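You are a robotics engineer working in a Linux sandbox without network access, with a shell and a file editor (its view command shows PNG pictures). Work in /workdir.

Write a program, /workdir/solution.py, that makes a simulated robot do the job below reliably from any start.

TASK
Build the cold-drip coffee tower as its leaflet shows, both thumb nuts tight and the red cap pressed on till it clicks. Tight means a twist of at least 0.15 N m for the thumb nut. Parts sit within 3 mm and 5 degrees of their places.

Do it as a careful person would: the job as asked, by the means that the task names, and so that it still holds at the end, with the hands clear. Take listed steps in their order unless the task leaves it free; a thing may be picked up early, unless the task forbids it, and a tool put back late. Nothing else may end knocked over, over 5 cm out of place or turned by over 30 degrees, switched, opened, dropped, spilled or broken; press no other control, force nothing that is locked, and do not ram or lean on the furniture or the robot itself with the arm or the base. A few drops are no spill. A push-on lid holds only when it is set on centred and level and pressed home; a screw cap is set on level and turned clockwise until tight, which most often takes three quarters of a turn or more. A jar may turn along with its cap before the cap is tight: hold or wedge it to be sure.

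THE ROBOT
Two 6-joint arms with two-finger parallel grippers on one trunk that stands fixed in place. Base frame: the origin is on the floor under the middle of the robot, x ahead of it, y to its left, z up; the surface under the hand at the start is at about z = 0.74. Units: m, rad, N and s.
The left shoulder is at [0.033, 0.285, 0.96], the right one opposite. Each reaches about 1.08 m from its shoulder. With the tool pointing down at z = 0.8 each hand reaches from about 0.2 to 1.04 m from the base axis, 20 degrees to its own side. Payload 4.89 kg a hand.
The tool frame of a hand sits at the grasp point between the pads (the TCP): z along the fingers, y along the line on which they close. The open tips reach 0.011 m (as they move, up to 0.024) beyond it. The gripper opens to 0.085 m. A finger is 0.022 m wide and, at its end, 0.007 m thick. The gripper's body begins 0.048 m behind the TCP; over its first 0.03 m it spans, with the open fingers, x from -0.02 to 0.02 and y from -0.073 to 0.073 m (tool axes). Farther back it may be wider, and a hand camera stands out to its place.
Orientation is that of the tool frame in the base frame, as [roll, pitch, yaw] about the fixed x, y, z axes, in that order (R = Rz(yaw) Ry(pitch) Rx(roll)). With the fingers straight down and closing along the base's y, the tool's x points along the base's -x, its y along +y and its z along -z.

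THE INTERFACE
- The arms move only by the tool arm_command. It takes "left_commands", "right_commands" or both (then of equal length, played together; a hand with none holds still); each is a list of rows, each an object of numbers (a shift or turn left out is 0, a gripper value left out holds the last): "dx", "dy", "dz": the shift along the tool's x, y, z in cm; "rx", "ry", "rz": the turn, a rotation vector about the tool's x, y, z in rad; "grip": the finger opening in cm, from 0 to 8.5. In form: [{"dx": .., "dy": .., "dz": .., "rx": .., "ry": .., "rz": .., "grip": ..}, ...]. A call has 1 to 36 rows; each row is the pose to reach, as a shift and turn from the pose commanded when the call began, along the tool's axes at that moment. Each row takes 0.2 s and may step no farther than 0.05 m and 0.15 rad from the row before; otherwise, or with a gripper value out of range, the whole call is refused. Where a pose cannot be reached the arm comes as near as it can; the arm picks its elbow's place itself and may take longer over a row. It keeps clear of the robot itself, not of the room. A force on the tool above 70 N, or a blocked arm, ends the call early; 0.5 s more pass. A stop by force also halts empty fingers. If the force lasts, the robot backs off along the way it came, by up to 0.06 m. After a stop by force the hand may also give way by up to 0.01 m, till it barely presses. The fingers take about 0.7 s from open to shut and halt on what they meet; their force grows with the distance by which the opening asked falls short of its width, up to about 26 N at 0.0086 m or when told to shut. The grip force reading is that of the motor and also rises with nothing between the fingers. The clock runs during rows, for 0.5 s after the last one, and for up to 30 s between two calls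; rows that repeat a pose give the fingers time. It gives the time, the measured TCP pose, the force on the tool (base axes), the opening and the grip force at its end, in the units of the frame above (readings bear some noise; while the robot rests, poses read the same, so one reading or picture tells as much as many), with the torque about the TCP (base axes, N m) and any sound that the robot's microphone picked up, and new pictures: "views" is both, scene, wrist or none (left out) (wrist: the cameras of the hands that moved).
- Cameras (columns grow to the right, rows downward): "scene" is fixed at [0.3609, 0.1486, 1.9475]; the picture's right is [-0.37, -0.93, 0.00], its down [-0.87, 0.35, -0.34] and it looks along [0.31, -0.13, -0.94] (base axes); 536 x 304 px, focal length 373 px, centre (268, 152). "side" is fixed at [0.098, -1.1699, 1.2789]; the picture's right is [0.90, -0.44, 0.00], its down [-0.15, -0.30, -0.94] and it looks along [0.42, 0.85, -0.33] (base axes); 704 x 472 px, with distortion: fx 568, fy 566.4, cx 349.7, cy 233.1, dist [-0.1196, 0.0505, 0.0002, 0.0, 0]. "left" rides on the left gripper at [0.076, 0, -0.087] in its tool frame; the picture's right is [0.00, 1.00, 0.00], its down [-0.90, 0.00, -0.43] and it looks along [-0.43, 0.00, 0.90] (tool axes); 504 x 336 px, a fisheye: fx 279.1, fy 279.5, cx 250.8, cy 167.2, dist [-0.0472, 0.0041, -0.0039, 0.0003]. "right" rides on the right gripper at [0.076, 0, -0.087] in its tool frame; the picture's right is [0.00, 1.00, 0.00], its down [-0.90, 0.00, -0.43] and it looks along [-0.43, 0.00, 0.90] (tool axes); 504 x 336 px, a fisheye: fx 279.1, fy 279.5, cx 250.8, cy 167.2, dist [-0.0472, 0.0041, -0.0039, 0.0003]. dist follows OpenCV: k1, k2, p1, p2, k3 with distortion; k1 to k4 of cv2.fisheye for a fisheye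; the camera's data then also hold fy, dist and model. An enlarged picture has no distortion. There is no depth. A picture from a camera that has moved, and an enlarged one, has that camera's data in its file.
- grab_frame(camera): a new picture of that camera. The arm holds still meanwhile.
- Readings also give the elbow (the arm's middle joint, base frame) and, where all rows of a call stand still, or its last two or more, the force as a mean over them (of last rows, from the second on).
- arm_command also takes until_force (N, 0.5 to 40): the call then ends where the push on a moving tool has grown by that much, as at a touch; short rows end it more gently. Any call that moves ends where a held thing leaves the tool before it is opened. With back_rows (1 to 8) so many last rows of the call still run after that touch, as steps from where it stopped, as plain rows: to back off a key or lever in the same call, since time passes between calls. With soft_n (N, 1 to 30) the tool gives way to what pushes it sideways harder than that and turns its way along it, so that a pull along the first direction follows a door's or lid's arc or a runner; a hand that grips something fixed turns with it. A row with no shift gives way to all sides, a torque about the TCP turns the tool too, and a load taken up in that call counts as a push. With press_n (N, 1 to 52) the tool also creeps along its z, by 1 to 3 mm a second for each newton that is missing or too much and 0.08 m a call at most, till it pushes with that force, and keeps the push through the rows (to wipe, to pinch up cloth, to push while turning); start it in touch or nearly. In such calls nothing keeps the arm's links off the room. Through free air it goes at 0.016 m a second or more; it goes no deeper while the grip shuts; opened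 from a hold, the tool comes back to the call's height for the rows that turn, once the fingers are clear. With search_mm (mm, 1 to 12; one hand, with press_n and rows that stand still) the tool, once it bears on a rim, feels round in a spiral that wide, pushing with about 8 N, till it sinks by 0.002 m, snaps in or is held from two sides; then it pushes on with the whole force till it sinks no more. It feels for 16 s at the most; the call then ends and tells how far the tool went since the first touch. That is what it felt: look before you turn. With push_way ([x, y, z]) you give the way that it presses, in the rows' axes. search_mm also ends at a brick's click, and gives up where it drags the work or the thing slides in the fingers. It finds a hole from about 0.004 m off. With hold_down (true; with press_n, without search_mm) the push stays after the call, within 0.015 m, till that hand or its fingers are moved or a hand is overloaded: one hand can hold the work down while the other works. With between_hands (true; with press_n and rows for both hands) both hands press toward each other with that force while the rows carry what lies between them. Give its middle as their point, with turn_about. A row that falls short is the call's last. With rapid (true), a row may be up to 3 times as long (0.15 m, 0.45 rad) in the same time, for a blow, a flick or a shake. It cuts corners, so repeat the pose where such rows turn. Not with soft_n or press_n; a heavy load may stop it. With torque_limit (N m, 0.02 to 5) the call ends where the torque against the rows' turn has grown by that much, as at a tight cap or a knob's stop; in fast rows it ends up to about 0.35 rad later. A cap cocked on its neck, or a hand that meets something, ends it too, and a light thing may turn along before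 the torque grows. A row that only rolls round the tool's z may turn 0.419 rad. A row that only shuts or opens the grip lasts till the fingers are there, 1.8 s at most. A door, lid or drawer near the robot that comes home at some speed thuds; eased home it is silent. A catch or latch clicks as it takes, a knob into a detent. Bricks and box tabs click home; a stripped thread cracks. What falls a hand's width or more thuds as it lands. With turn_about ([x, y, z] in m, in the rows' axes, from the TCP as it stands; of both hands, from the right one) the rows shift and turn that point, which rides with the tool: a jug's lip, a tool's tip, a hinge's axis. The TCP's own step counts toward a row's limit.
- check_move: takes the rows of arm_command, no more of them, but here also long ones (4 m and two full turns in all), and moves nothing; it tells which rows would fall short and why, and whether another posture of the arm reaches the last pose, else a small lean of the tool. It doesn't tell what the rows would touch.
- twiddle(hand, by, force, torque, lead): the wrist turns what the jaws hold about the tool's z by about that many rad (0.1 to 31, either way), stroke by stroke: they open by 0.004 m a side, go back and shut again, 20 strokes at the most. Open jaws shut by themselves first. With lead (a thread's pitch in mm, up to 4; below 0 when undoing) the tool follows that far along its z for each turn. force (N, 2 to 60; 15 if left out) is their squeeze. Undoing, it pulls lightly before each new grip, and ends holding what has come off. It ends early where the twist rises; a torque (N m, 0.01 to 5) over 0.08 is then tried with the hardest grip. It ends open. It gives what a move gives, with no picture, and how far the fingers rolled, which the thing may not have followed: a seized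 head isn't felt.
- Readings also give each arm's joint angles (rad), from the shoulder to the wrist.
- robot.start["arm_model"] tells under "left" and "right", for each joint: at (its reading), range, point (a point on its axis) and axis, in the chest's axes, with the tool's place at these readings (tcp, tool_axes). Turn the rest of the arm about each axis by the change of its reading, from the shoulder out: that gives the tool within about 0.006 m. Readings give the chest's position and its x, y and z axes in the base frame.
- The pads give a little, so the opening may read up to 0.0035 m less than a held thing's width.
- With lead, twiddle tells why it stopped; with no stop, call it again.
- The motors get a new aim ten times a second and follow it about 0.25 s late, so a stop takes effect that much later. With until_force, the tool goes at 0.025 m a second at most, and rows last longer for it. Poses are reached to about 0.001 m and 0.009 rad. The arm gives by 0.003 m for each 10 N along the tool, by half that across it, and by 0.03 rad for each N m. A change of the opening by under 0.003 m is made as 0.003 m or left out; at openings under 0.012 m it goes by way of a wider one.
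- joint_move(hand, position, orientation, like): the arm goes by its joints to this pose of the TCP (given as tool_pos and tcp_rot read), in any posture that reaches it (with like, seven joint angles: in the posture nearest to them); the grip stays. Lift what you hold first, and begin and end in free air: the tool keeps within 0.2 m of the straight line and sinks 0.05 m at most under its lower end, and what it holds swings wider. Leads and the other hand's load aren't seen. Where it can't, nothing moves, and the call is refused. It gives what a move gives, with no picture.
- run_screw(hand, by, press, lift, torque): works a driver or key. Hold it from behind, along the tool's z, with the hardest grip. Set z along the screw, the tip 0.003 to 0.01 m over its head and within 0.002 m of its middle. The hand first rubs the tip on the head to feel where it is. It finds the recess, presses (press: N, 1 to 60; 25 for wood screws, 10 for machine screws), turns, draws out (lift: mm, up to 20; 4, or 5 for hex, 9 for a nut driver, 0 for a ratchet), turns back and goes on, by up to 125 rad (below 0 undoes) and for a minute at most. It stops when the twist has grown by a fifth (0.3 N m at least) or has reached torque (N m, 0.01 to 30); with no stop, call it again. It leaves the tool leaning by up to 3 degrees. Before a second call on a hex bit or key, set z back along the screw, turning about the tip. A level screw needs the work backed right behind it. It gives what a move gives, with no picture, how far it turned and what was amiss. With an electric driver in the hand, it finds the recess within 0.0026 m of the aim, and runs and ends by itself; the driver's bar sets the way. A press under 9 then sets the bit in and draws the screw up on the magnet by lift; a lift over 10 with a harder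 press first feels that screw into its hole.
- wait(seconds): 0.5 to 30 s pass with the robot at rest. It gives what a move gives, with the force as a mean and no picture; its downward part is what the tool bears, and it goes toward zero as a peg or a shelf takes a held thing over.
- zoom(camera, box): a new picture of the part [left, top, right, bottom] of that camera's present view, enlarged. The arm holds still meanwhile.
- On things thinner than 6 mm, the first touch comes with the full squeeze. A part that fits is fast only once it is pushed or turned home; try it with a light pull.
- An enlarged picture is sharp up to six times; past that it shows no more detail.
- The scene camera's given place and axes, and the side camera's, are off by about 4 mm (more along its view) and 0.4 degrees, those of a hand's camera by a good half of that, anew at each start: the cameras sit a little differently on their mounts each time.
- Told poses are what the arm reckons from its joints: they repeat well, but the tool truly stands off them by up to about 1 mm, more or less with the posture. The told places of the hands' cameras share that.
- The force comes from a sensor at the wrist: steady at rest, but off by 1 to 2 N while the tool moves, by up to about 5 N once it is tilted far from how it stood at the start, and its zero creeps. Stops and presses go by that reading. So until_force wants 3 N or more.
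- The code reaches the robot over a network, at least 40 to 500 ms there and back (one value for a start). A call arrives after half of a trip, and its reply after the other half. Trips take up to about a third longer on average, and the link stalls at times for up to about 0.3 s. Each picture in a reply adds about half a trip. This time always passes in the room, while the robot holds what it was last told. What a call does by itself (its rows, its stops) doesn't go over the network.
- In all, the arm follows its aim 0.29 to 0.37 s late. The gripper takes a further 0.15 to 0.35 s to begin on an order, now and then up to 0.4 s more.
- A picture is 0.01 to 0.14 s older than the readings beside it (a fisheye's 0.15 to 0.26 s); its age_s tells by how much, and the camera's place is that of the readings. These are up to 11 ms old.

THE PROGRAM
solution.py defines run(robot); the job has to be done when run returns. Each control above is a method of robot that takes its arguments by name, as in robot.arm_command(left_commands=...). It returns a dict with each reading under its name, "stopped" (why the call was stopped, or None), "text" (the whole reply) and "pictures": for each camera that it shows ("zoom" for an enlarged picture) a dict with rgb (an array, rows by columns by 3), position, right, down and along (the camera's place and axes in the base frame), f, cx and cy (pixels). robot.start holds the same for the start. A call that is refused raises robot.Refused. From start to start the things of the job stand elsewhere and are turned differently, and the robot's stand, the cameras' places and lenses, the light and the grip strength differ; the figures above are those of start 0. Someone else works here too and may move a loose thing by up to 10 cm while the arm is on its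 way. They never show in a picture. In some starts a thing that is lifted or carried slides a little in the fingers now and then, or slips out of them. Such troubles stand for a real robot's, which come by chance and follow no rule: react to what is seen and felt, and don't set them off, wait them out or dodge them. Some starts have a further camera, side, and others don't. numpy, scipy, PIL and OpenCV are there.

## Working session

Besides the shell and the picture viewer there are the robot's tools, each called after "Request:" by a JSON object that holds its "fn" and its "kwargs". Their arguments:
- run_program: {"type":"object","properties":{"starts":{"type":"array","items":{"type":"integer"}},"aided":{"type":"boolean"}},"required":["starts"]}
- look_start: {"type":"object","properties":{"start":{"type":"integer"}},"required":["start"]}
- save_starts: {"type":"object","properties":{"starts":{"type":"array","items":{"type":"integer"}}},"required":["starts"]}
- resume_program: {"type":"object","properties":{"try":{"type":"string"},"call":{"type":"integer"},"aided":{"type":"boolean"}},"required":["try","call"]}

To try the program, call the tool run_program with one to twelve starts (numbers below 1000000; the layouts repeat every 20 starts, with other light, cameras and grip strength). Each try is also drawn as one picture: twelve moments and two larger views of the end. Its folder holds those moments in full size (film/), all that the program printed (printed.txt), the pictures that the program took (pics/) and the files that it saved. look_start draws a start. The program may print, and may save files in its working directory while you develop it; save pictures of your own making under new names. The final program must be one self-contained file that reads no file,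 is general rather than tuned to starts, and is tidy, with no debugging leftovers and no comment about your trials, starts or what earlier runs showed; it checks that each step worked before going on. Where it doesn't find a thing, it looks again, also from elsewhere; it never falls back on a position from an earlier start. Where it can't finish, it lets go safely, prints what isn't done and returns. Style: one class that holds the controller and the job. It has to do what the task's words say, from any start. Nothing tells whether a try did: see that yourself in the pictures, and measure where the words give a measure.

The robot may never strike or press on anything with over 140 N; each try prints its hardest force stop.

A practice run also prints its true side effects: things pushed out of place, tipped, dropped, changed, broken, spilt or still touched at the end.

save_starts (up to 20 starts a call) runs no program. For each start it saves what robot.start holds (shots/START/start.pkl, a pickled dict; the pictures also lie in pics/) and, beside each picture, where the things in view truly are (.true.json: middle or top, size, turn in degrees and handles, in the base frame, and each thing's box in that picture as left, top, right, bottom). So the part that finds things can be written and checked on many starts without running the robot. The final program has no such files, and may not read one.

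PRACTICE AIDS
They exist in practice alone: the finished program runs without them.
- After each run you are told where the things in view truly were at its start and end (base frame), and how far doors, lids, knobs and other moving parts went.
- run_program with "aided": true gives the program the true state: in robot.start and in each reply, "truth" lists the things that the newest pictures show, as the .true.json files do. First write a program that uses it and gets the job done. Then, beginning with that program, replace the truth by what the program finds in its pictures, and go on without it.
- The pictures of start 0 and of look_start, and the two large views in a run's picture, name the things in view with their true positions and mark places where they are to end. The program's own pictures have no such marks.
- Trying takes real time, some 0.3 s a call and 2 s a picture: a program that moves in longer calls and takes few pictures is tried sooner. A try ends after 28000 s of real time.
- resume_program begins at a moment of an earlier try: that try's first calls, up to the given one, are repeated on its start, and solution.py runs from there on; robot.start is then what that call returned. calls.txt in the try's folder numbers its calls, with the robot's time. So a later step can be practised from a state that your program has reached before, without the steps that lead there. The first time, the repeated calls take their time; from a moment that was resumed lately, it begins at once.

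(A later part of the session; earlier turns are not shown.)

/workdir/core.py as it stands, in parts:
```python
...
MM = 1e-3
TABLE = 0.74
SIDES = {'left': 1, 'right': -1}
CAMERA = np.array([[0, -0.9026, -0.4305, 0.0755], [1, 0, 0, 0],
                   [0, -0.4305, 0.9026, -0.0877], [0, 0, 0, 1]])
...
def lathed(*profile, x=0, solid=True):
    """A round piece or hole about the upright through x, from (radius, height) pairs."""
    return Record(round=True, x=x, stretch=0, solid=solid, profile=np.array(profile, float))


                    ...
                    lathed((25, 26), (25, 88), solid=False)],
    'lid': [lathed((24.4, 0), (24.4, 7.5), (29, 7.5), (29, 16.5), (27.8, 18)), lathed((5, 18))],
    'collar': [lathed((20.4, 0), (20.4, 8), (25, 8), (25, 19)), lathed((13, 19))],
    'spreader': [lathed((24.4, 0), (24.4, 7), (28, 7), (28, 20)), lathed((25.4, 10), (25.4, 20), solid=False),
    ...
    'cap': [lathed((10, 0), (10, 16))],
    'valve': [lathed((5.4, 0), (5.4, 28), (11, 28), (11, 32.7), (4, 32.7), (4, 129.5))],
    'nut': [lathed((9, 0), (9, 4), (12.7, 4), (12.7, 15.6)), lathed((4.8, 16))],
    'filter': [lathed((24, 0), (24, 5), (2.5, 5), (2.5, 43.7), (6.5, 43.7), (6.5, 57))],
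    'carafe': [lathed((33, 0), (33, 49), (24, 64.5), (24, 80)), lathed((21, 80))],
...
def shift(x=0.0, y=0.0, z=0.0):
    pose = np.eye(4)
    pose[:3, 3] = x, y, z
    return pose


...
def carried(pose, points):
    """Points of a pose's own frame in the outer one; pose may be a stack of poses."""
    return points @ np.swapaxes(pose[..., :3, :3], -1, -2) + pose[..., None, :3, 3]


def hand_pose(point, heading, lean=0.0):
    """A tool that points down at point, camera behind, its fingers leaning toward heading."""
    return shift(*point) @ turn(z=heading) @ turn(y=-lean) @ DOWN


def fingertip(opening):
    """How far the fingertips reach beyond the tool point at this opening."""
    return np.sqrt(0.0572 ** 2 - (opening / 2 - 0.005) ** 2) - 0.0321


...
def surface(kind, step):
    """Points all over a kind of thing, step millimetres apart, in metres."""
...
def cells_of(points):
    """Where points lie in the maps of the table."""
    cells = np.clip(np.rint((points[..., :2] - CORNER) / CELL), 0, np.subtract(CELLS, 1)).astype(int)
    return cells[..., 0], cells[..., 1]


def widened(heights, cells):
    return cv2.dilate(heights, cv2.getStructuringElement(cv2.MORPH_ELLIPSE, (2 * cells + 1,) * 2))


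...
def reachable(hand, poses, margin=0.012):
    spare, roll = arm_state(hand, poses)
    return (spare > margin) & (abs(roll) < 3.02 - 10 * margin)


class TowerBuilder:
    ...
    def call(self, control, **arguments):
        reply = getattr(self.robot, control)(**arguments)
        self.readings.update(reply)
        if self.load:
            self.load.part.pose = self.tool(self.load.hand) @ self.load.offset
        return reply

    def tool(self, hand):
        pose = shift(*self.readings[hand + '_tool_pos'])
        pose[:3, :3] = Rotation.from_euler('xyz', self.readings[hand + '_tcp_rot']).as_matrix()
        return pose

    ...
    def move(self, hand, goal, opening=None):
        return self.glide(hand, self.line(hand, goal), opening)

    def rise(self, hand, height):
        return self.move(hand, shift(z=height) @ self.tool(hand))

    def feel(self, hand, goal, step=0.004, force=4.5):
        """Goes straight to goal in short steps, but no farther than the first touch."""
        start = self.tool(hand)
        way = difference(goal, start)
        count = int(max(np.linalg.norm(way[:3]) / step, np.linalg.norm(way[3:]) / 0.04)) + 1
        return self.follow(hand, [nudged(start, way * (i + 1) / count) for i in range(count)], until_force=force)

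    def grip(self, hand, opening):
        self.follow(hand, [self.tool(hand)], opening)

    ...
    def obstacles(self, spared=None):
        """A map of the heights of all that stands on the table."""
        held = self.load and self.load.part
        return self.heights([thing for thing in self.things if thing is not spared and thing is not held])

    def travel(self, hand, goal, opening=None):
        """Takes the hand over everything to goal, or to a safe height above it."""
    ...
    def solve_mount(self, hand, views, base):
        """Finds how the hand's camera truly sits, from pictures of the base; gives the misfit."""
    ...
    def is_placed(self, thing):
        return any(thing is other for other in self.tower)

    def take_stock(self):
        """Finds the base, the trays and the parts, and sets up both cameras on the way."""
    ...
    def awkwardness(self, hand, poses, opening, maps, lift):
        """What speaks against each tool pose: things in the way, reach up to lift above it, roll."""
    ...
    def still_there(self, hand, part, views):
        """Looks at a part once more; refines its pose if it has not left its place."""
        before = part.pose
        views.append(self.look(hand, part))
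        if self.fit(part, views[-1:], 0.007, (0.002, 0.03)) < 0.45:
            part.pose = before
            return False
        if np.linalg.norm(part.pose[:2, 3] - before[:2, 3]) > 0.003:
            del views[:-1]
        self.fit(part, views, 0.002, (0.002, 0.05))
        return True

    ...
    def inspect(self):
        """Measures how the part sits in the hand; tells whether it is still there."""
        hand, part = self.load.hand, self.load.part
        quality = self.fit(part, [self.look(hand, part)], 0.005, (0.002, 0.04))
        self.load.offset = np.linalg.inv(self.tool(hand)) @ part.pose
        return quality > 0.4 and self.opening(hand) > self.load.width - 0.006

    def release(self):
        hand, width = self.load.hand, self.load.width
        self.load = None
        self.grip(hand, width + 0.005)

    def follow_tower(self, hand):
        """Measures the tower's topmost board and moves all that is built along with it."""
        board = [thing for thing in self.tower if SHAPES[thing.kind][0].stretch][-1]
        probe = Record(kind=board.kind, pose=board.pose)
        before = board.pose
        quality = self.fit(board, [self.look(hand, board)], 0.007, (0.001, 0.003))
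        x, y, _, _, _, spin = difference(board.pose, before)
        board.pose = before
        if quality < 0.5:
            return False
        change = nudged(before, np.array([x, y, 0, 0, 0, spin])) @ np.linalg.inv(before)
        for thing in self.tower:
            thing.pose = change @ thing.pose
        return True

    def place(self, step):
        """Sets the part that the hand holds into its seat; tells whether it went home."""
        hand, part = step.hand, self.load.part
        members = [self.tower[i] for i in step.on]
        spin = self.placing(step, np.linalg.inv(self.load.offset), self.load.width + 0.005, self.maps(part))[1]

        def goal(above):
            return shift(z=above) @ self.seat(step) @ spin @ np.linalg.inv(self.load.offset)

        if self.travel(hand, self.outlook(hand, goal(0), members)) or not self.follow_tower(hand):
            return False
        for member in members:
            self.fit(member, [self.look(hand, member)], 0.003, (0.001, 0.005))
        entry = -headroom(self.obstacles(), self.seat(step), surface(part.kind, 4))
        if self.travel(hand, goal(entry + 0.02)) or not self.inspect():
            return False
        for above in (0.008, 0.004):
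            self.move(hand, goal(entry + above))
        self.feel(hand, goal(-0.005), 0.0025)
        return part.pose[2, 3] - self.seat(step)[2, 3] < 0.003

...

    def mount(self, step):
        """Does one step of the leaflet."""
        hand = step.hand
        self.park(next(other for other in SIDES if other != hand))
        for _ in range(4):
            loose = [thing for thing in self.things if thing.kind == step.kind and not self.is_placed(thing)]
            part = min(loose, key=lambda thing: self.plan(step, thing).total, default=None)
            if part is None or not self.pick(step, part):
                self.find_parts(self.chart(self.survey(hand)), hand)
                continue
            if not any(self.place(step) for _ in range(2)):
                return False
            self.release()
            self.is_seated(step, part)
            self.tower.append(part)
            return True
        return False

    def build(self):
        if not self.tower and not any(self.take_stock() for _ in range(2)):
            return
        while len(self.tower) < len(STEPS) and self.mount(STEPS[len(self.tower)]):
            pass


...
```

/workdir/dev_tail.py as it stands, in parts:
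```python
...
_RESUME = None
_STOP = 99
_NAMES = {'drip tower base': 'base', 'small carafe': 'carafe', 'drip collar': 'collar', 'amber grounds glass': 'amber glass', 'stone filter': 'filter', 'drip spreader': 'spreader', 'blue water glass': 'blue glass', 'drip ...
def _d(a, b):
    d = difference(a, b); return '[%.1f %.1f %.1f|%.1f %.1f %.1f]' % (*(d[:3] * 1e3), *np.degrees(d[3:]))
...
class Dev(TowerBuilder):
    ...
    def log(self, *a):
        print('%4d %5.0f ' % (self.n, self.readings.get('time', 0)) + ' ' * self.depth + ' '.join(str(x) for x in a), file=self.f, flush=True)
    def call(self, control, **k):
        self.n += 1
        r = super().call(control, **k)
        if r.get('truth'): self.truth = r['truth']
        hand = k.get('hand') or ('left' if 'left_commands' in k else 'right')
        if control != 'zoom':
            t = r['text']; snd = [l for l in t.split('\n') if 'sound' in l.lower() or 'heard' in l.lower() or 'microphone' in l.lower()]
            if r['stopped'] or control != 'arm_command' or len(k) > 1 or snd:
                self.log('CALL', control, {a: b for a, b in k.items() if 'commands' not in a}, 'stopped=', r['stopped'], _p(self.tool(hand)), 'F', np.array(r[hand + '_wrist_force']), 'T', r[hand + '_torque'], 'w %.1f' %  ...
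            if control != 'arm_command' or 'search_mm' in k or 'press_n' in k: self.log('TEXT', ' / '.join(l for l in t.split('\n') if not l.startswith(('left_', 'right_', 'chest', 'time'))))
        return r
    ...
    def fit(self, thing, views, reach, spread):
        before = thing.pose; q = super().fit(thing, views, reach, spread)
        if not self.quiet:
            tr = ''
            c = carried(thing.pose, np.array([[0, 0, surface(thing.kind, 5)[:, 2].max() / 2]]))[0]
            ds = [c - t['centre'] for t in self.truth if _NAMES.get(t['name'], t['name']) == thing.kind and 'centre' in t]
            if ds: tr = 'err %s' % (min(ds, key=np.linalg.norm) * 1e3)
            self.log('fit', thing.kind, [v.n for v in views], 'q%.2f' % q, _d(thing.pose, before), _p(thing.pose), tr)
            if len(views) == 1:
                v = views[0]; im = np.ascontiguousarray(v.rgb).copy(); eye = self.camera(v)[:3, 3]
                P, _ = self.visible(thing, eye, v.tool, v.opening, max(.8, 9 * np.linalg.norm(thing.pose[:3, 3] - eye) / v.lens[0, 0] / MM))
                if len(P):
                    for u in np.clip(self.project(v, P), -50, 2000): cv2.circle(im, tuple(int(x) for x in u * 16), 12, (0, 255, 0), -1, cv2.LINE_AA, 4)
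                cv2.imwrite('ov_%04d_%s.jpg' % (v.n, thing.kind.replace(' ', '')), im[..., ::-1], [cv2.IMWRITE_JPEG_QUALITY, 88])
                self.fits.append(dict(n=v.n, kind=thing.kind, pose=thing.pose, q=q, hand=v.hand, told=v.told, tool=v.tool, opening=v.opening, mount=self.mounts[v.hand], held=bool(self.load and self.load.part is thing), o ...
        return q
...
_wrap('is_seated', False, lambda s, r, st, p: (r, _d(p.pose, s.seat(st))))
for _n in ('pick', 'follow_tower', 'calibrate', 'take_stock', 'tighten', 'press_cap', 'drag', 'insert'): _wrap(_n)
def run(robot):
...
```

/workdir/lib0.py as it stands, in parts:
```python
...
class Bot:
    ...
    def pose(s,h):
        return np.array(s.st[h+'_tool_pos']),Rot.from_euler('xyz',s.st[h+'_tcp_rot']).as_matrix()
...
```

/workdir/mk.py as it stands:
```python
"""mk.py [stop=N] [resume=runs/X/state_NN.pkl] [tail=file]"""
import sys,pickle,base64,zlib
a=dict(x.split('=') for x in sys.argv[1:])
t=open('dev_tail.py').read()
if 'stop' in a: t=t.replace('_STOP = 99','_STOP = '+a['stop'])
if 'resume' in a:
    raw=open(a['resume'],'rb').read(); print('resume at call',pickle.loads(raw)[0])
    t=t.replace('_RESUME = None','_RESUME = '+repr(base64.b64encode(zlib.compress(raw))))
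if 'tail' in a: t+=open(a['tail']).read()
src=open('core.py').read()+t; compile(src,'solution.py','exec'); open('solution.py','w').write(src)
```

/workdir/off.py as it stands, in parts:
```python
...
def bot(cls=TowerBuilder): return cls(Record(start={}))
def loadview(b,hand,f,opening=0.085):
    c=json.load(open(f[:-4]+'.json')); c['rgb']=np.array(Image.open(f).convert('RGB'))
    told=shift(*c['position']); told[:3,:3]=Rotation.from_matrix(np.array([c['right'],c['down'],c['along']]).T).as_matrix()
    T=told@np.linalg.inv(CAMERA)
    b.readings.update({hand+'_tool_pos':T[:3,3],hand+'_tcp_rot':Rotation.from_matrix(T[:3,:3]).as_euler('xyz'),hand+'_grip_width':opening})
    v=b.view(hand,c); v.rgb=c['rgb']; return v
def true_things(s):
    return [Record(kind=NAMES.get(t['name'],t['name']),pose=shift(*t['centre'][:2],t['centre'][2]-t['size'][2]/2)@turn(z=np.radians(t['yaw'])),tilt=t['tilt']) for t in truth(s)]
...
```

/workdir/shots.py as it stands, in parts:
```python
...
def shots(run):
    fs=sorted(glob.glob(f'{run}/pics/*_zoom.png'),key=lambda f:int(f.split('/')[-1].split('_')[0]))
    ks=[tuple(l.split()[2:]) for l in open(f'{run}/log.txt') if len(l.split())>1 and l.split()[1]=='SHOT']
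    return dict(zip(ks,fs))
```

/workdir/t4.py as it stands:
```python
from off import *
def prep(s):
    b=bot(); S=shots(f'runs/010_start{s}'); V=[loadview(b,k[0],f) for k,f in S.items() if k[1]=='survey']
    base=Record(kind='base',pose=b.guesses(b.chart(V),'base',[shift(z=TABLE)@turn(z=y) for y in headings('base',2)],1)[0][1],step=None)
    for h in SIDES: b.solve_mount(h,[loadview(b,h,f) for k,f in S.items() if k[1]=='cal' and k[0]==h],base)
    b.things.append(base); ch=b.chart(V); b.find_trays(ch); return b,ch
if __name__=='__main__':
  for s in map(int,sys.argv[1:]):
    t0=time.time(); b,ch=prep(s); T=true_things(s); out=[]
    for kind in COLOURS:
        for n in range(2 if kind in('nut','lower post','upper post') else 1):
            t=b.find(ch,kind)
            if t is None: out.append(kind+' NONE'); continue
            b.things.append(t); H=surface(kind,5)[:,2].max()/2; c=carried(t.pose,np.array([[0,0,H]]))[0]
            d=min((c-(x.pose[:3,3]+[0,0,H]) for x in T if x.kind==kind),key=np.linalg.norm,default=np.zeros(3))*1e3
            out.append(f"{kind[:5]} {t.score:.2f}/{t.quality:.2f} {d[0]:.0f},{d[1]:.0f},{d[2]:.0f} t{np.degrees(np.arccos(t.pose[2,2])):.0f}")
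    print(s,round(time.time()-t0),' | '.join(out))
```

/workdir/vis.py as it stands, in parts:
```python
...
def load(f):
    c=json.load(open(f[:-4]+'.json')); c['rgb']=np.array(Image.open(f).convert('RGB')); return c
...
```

View /workdir/pics/a.png

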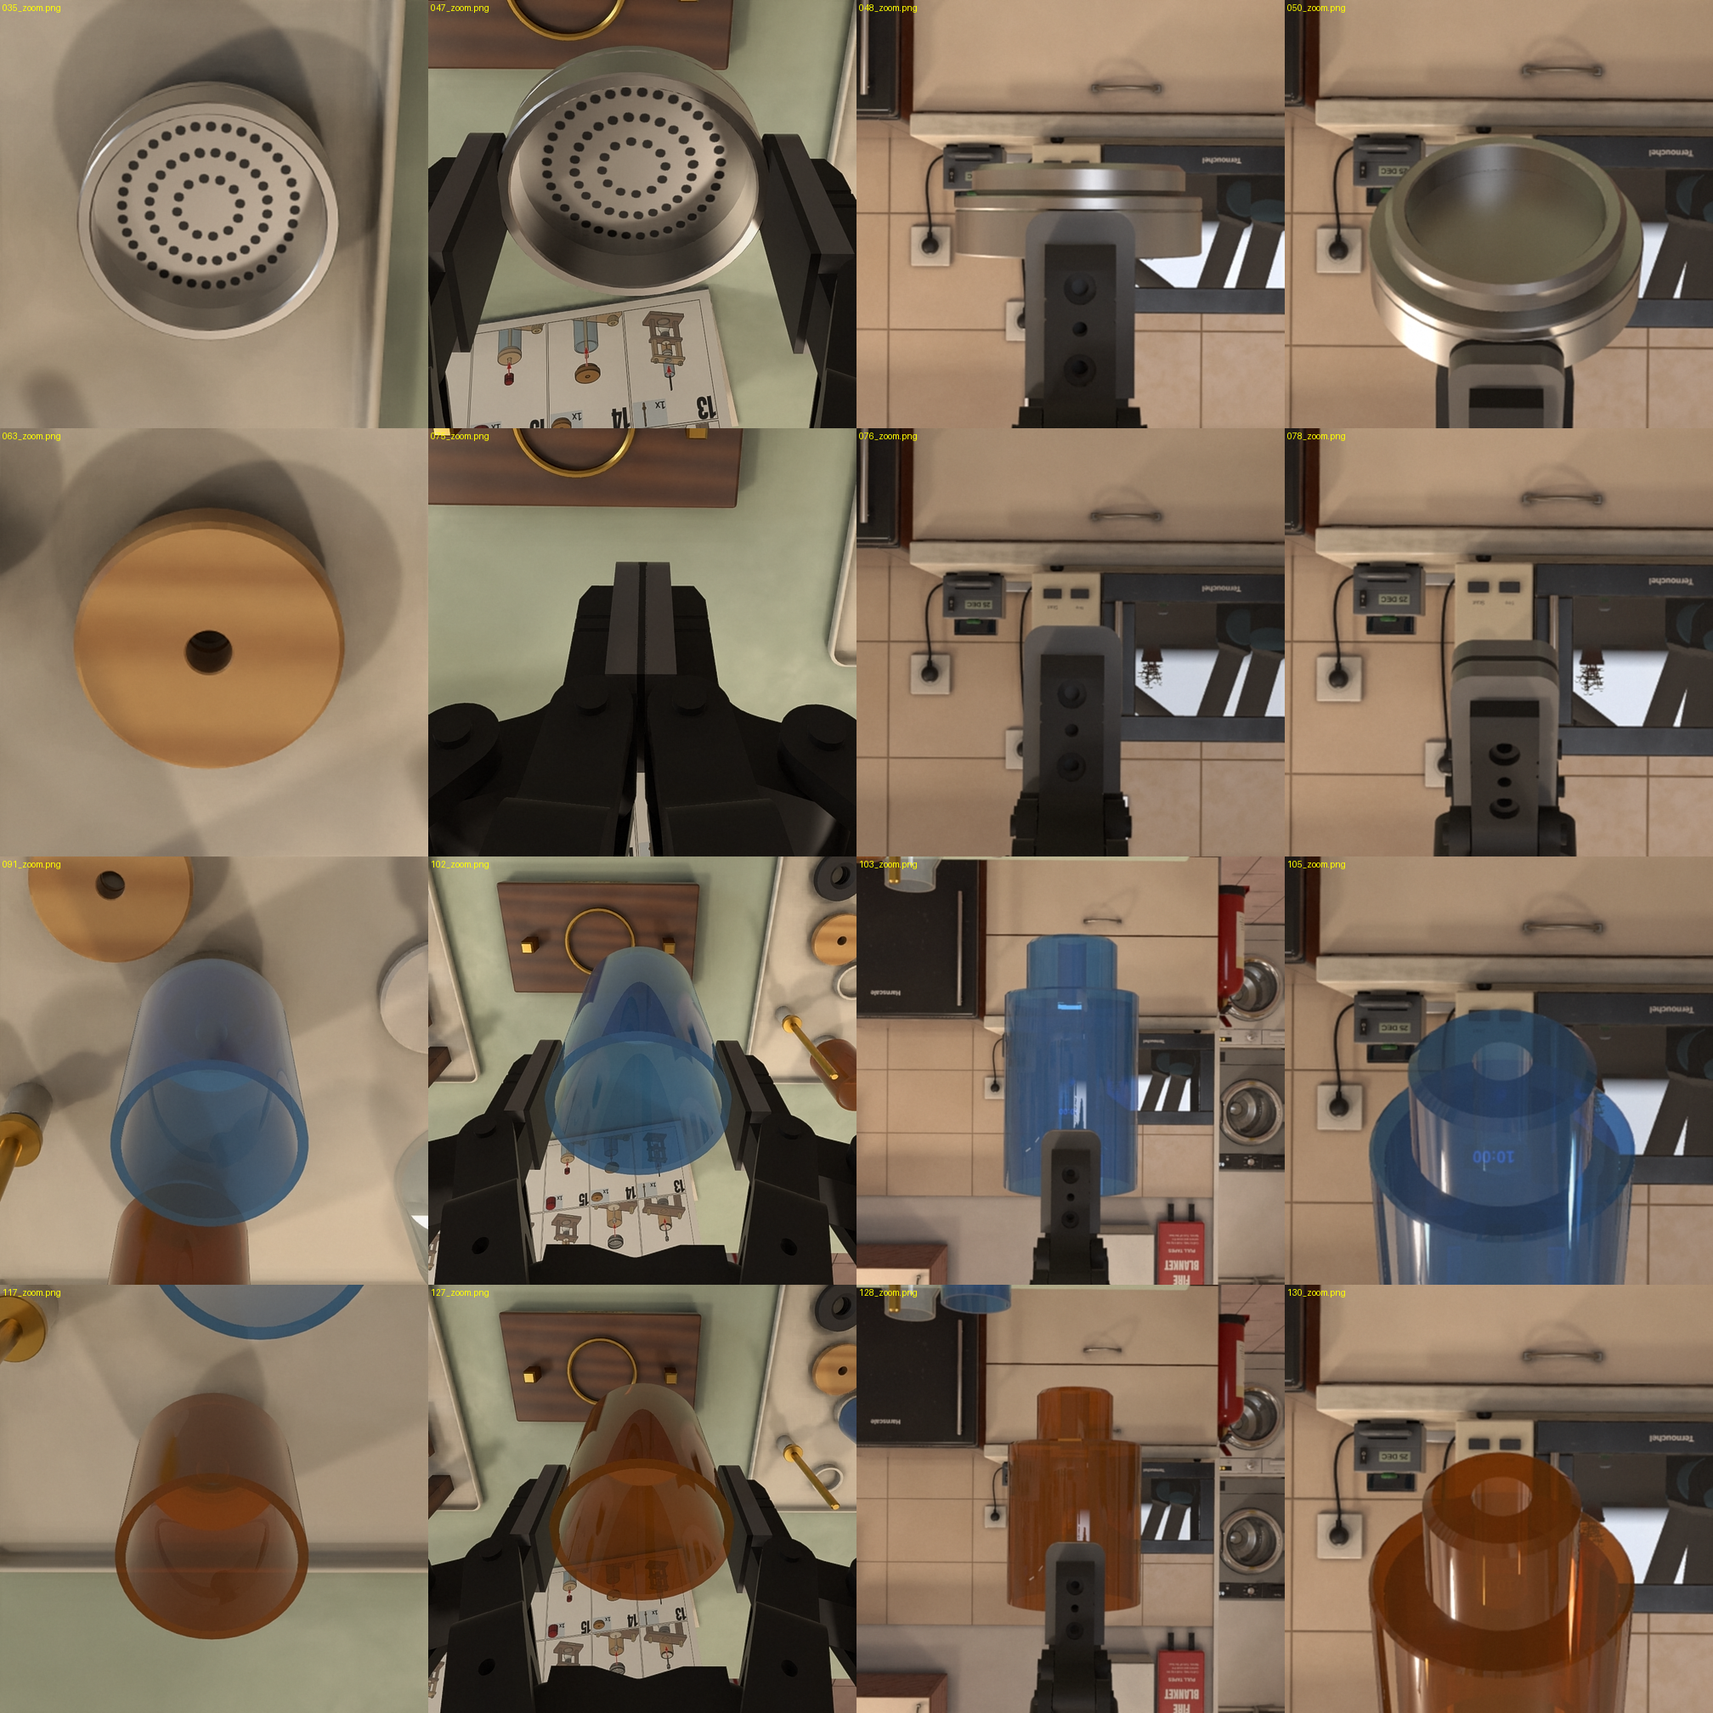

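View /workdir/pics/b.png

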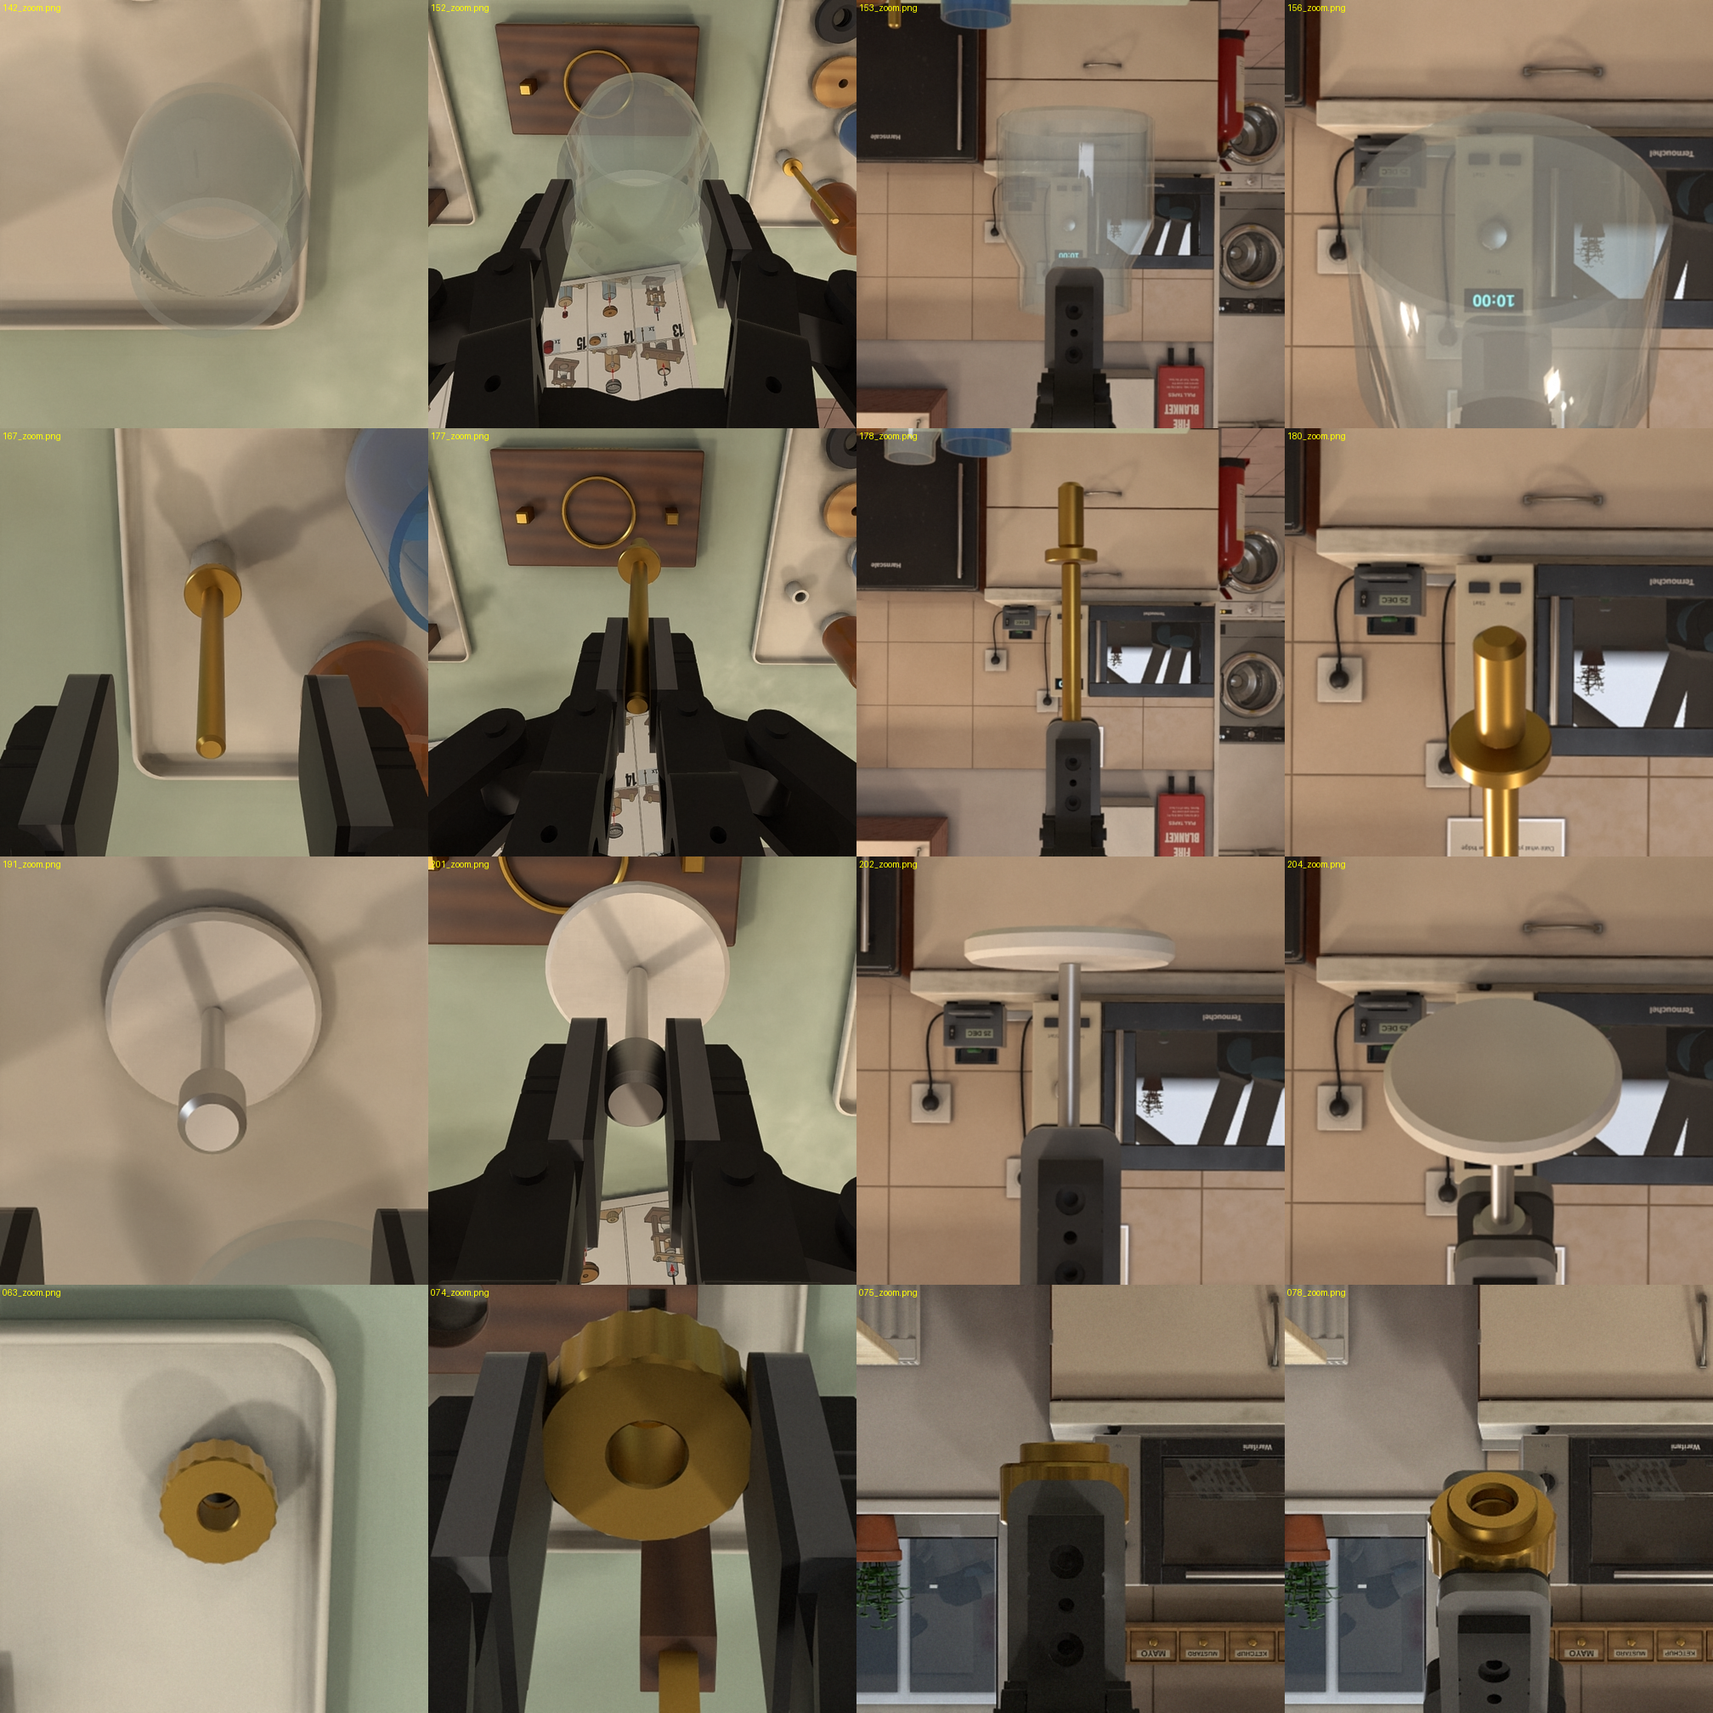

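```bash
cd /workdir
python - <<'E'
from t4 import *
M=[]
for s in (0,1,6,8,10,13,15,18):
    b=bot(); S=shots(f'runs/010_start{s}'); base=[t for t in true_things(s) if t.kind=='base'][0]; base.pose[2,3]=TABLE
    for h in SIDES:
        b.solve_mount(h,[loadview(b,h,f) for k,f in S.items() if k[1]=='cal' and k[0]==h],base)
        M.append(CAMERA[:3,:3]@b.mounts[h][:3,3]*1e3)
M=np.array(M); print(M.T, M.mean(0), M.std(0))
E
```

```text
[[ 2.46  0.94  2.37  0.96 -1.27  1.97 -0.09 -0.   -0.99 -0.49  1.04  1.84  1.74  2.52  0.4   2.64]
 [ 1.24 -0.02 -1.05 -1.35  0.89  1.76 -0.26 -1.01 -0.74 -0.43 -0.99  0.36 -0.96  0.51  0.52 -0.81]
 [ 0.97  0.63  1.77  4.1  -0.74 -0.01  0.42  0.72  1.37  1.18 -1.66 -4.15 -0.75 -1.87 -2.    0.8 ]] [ 1.   -0.15  0.05] [1.25 0.9  1.85]
```

```bash
cd /workdir && python - <<'E'
s=open('core.py').read()
s=s.replace("""    'collar': [lathed((20.4, 0), (20.4, 8), (25, 8), (25, 19)), lathed((13, 19))],""",
"""    'collar': [lathed((20.4, 0), (20.4, 8), (24, 8), (25, 9), (25, 18), (24, 19)),
               lathed((9, 0), (9, 15), (13, 19), solid=False)],""")
s=s.replace("""(27.8, 18)), lathed((5, 18))],""","""(27.8, 18)),
            lathed((5, 0), (5, 18), solid=False)],""")
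s=s.replace("""(4, 32.7), (4, 129.5))],""","""(4, 32.7), (4, 128), (2.6, 129.5))],""")
s=s.replace("""lathed((24, 0), (24, 5), (2.5, 5), (2.5, 43.7), (6.5, 43.7), (6.5, 57))],""","""lathed((24, 1.2), (24, 3.8), (22.8, 5), (2.5, 5), (2.5, 43.7), (6.5, 43.7), (6.5, 56), (5, 57.5))],""")
s=s.replace("""(12.7, 15.6)), lathed((4.8, 16))],""","""(12.7, 16)), lathed((4.8, 0), (4.8, 16), solid=False)],""")
s=s.replace("""        probe = Record(kind=board.kind, pose=board.pose)
""","")
s=s.replace("""    def mount(self, step):""","""    def tighten(self, hand):
        \"\"\"Screws down the nut that the hand holds.\"\"\"
        self.load = None
        for _ in range(2):
            self.call('twiddle', hand=hand, by=25.0, lead=1.25, torque=0.25)

    def press_cap(self, hand):
        for force in (10, 20, 30):
            self.feel(hand, shift(z=-0.02) @ self.tool(hand), 0.002, force)
        self.release()

    def fetch_base(self):
        \"\"\"Draws the base nearer by a peg if the hands could not reach the tower's top there.\"\"\"
        base = self.tower[0]
        crowded = widened(self.obstacles(base), 6) > TABLE
        nearest = min(thing.pose[0, 3] for thing in self.things if thing.kind == 'tray') - 0.095
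        tops = [('right', 0.075, 0.32), ('right', -0.075, 0.32), ('right', 0, 0.41), ('left', 0, 0.42)]
        foot = carried(base.pose, surface('base', 8))
        blocked = crowded[cells_of(foot)].sum()

        def suits(x, y):
            spots = [(hand, carried(shift(x, y) @ base.pose, np.array([[along, 0, z]]))[0]) for hand, along, z in tops]
            return (all(reachable(hand, hand_pose(spot, 0)) for hand, spot in spots)
                    and base.pose[0, 3] + x > min(nearest, base.pose[0, 3] - MM)
                    and all(crowded[cells_of(foot + [x * t, y * t, 0])].sum() <= blocked for t in (0.5, 1)))

        ways = sorted(((-x / 100, y / 100) for x in range(22) for y in range(-14, 15)), key=lambda way: np.hypot(*way))
        way = next((way for way in ways if suits(*way)), (0, 0))
        if way == (0, 0):
            return
        holds = [(hand, base.pose @ hand_pose([x, 0, 0.029 + fingertip(0.012)], heading))
                 for hand in SIDES for x in (0.075, -0.075) for heading in (0, np.pi)]
        maps = self.maps(base)
        hand, hold = min(holds, key=lambda hold: sum(
            self.awkwardness(hold[0], pose @ hold[1][None], 0.03, maps, 0.1)[0] for pose in (np.eye(4), shift(*way))))
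        hold = np.linalg.inv(base.pose) @ hold
        if not self.travel(hand, base.pose @ hold, 0.03) and self.follow_tower(hand):
            self.move(hand, shift(z=0.03) @ base.pose @ hold)
            if not self.feel(hand, base.pose @ hold):
                self.grip(hand, 0)
                self.feel(hand, shift(*way) @ self.tool(hand), force=25)
                self.grip(hand, 0.03)
                base.pose = self.tool(hand) @ np.linalg.inv(hold)
            self.rise(hand, 0.1)
            self.follow_tower(hand)

    def mount(self, step):""")
s=s.replace("""            if not any(self.place(step) for _ in range(2)):
                return False
            self.release()
""","""            self.place(step)
            if step.kind == 'nut':
                self.tighten(hand)
            elif step.kind == 'cap':
                self.press_cap(hand)
            else:
                self.release()
""")
s=s.replace("""        if not self.tower and not any(self.take_stock() for _ in range(2)):
            return
""","""        if not self.tower:
            if not any(self.take_stock() for _ in range(2)):
                return
            self.fetch_base()
""")
s=s.replace("self.feel(hand, goal(-0.005), 0.0025)","self.feel(hand, goal(-0.008), 0.0025)")
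s=s.replace("(0.002, 0.03)) < 0.45","(0.002, 0.03)) < 0.35")
s=s.replace("""        if self.travel(hand, goal(entry + 0.02)) or not self.inspect():
            return False
""","""        self.travel(hand, goal(entry + 0.02))
        self.inspect()
""")
open('core.py','w').write(s)
t=open('dev_tail.py').read()
t=t.replace("'stopped=', r['stopped'],","'stopped=', str(r['stopped']).replace('the force on the tool changed by as much as was asked', 'TOUCH').split(';')[0],")
t=t.replace("""        if r.get('truth'): self.truth = r['truth']
""","""        if r.get('truth'): self.truth = r['truth']
        if 'left the tool' in str(r['stopped']): self.events.append('SLIP@%d/%d' % (len(self.tower), self.n)); self.log('SLIP', r['text'][:400].replace('\\n', ' / '))
        if 'left the tool' in str(r['stopped']) and _SLIPSTOP: raise _Stop
""").replace("_STOP = 99\n","_STOP = 99\n_SLIPSTOP = True\n")
t=t.replace("""held=bool(self.load and self.load.part is thing),""","""held=bool(self.load and self.load.part is thing), placed=self.is_placed(thing), truth=[t for t in self.truth if _NAMES.get(t['name'], t['name']) == thing.kind], file=getattr(v, 'file', None), rgb=cv2.imencode('.png', v.rgb)[1], lens=v.lens,""")
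t=t.replace("'tighten', 'press_cap', 'drag'","'tighten', 'press_cap', 'fetch_base'")
t=t.replace("if 'sound' in l.lower() or 'heard' in l.lower() or 'microphone' in l.lower()]","if l.lower().startswith(('sound', 'heard', 'microphone'))]")
open('dev_tail.py','w').write(t)
E
grep -o "w 0.0.*" runs/011_start1/log.txt | head -3; python mk.py
```

```text
w 0.0 ['heard: thud']
```

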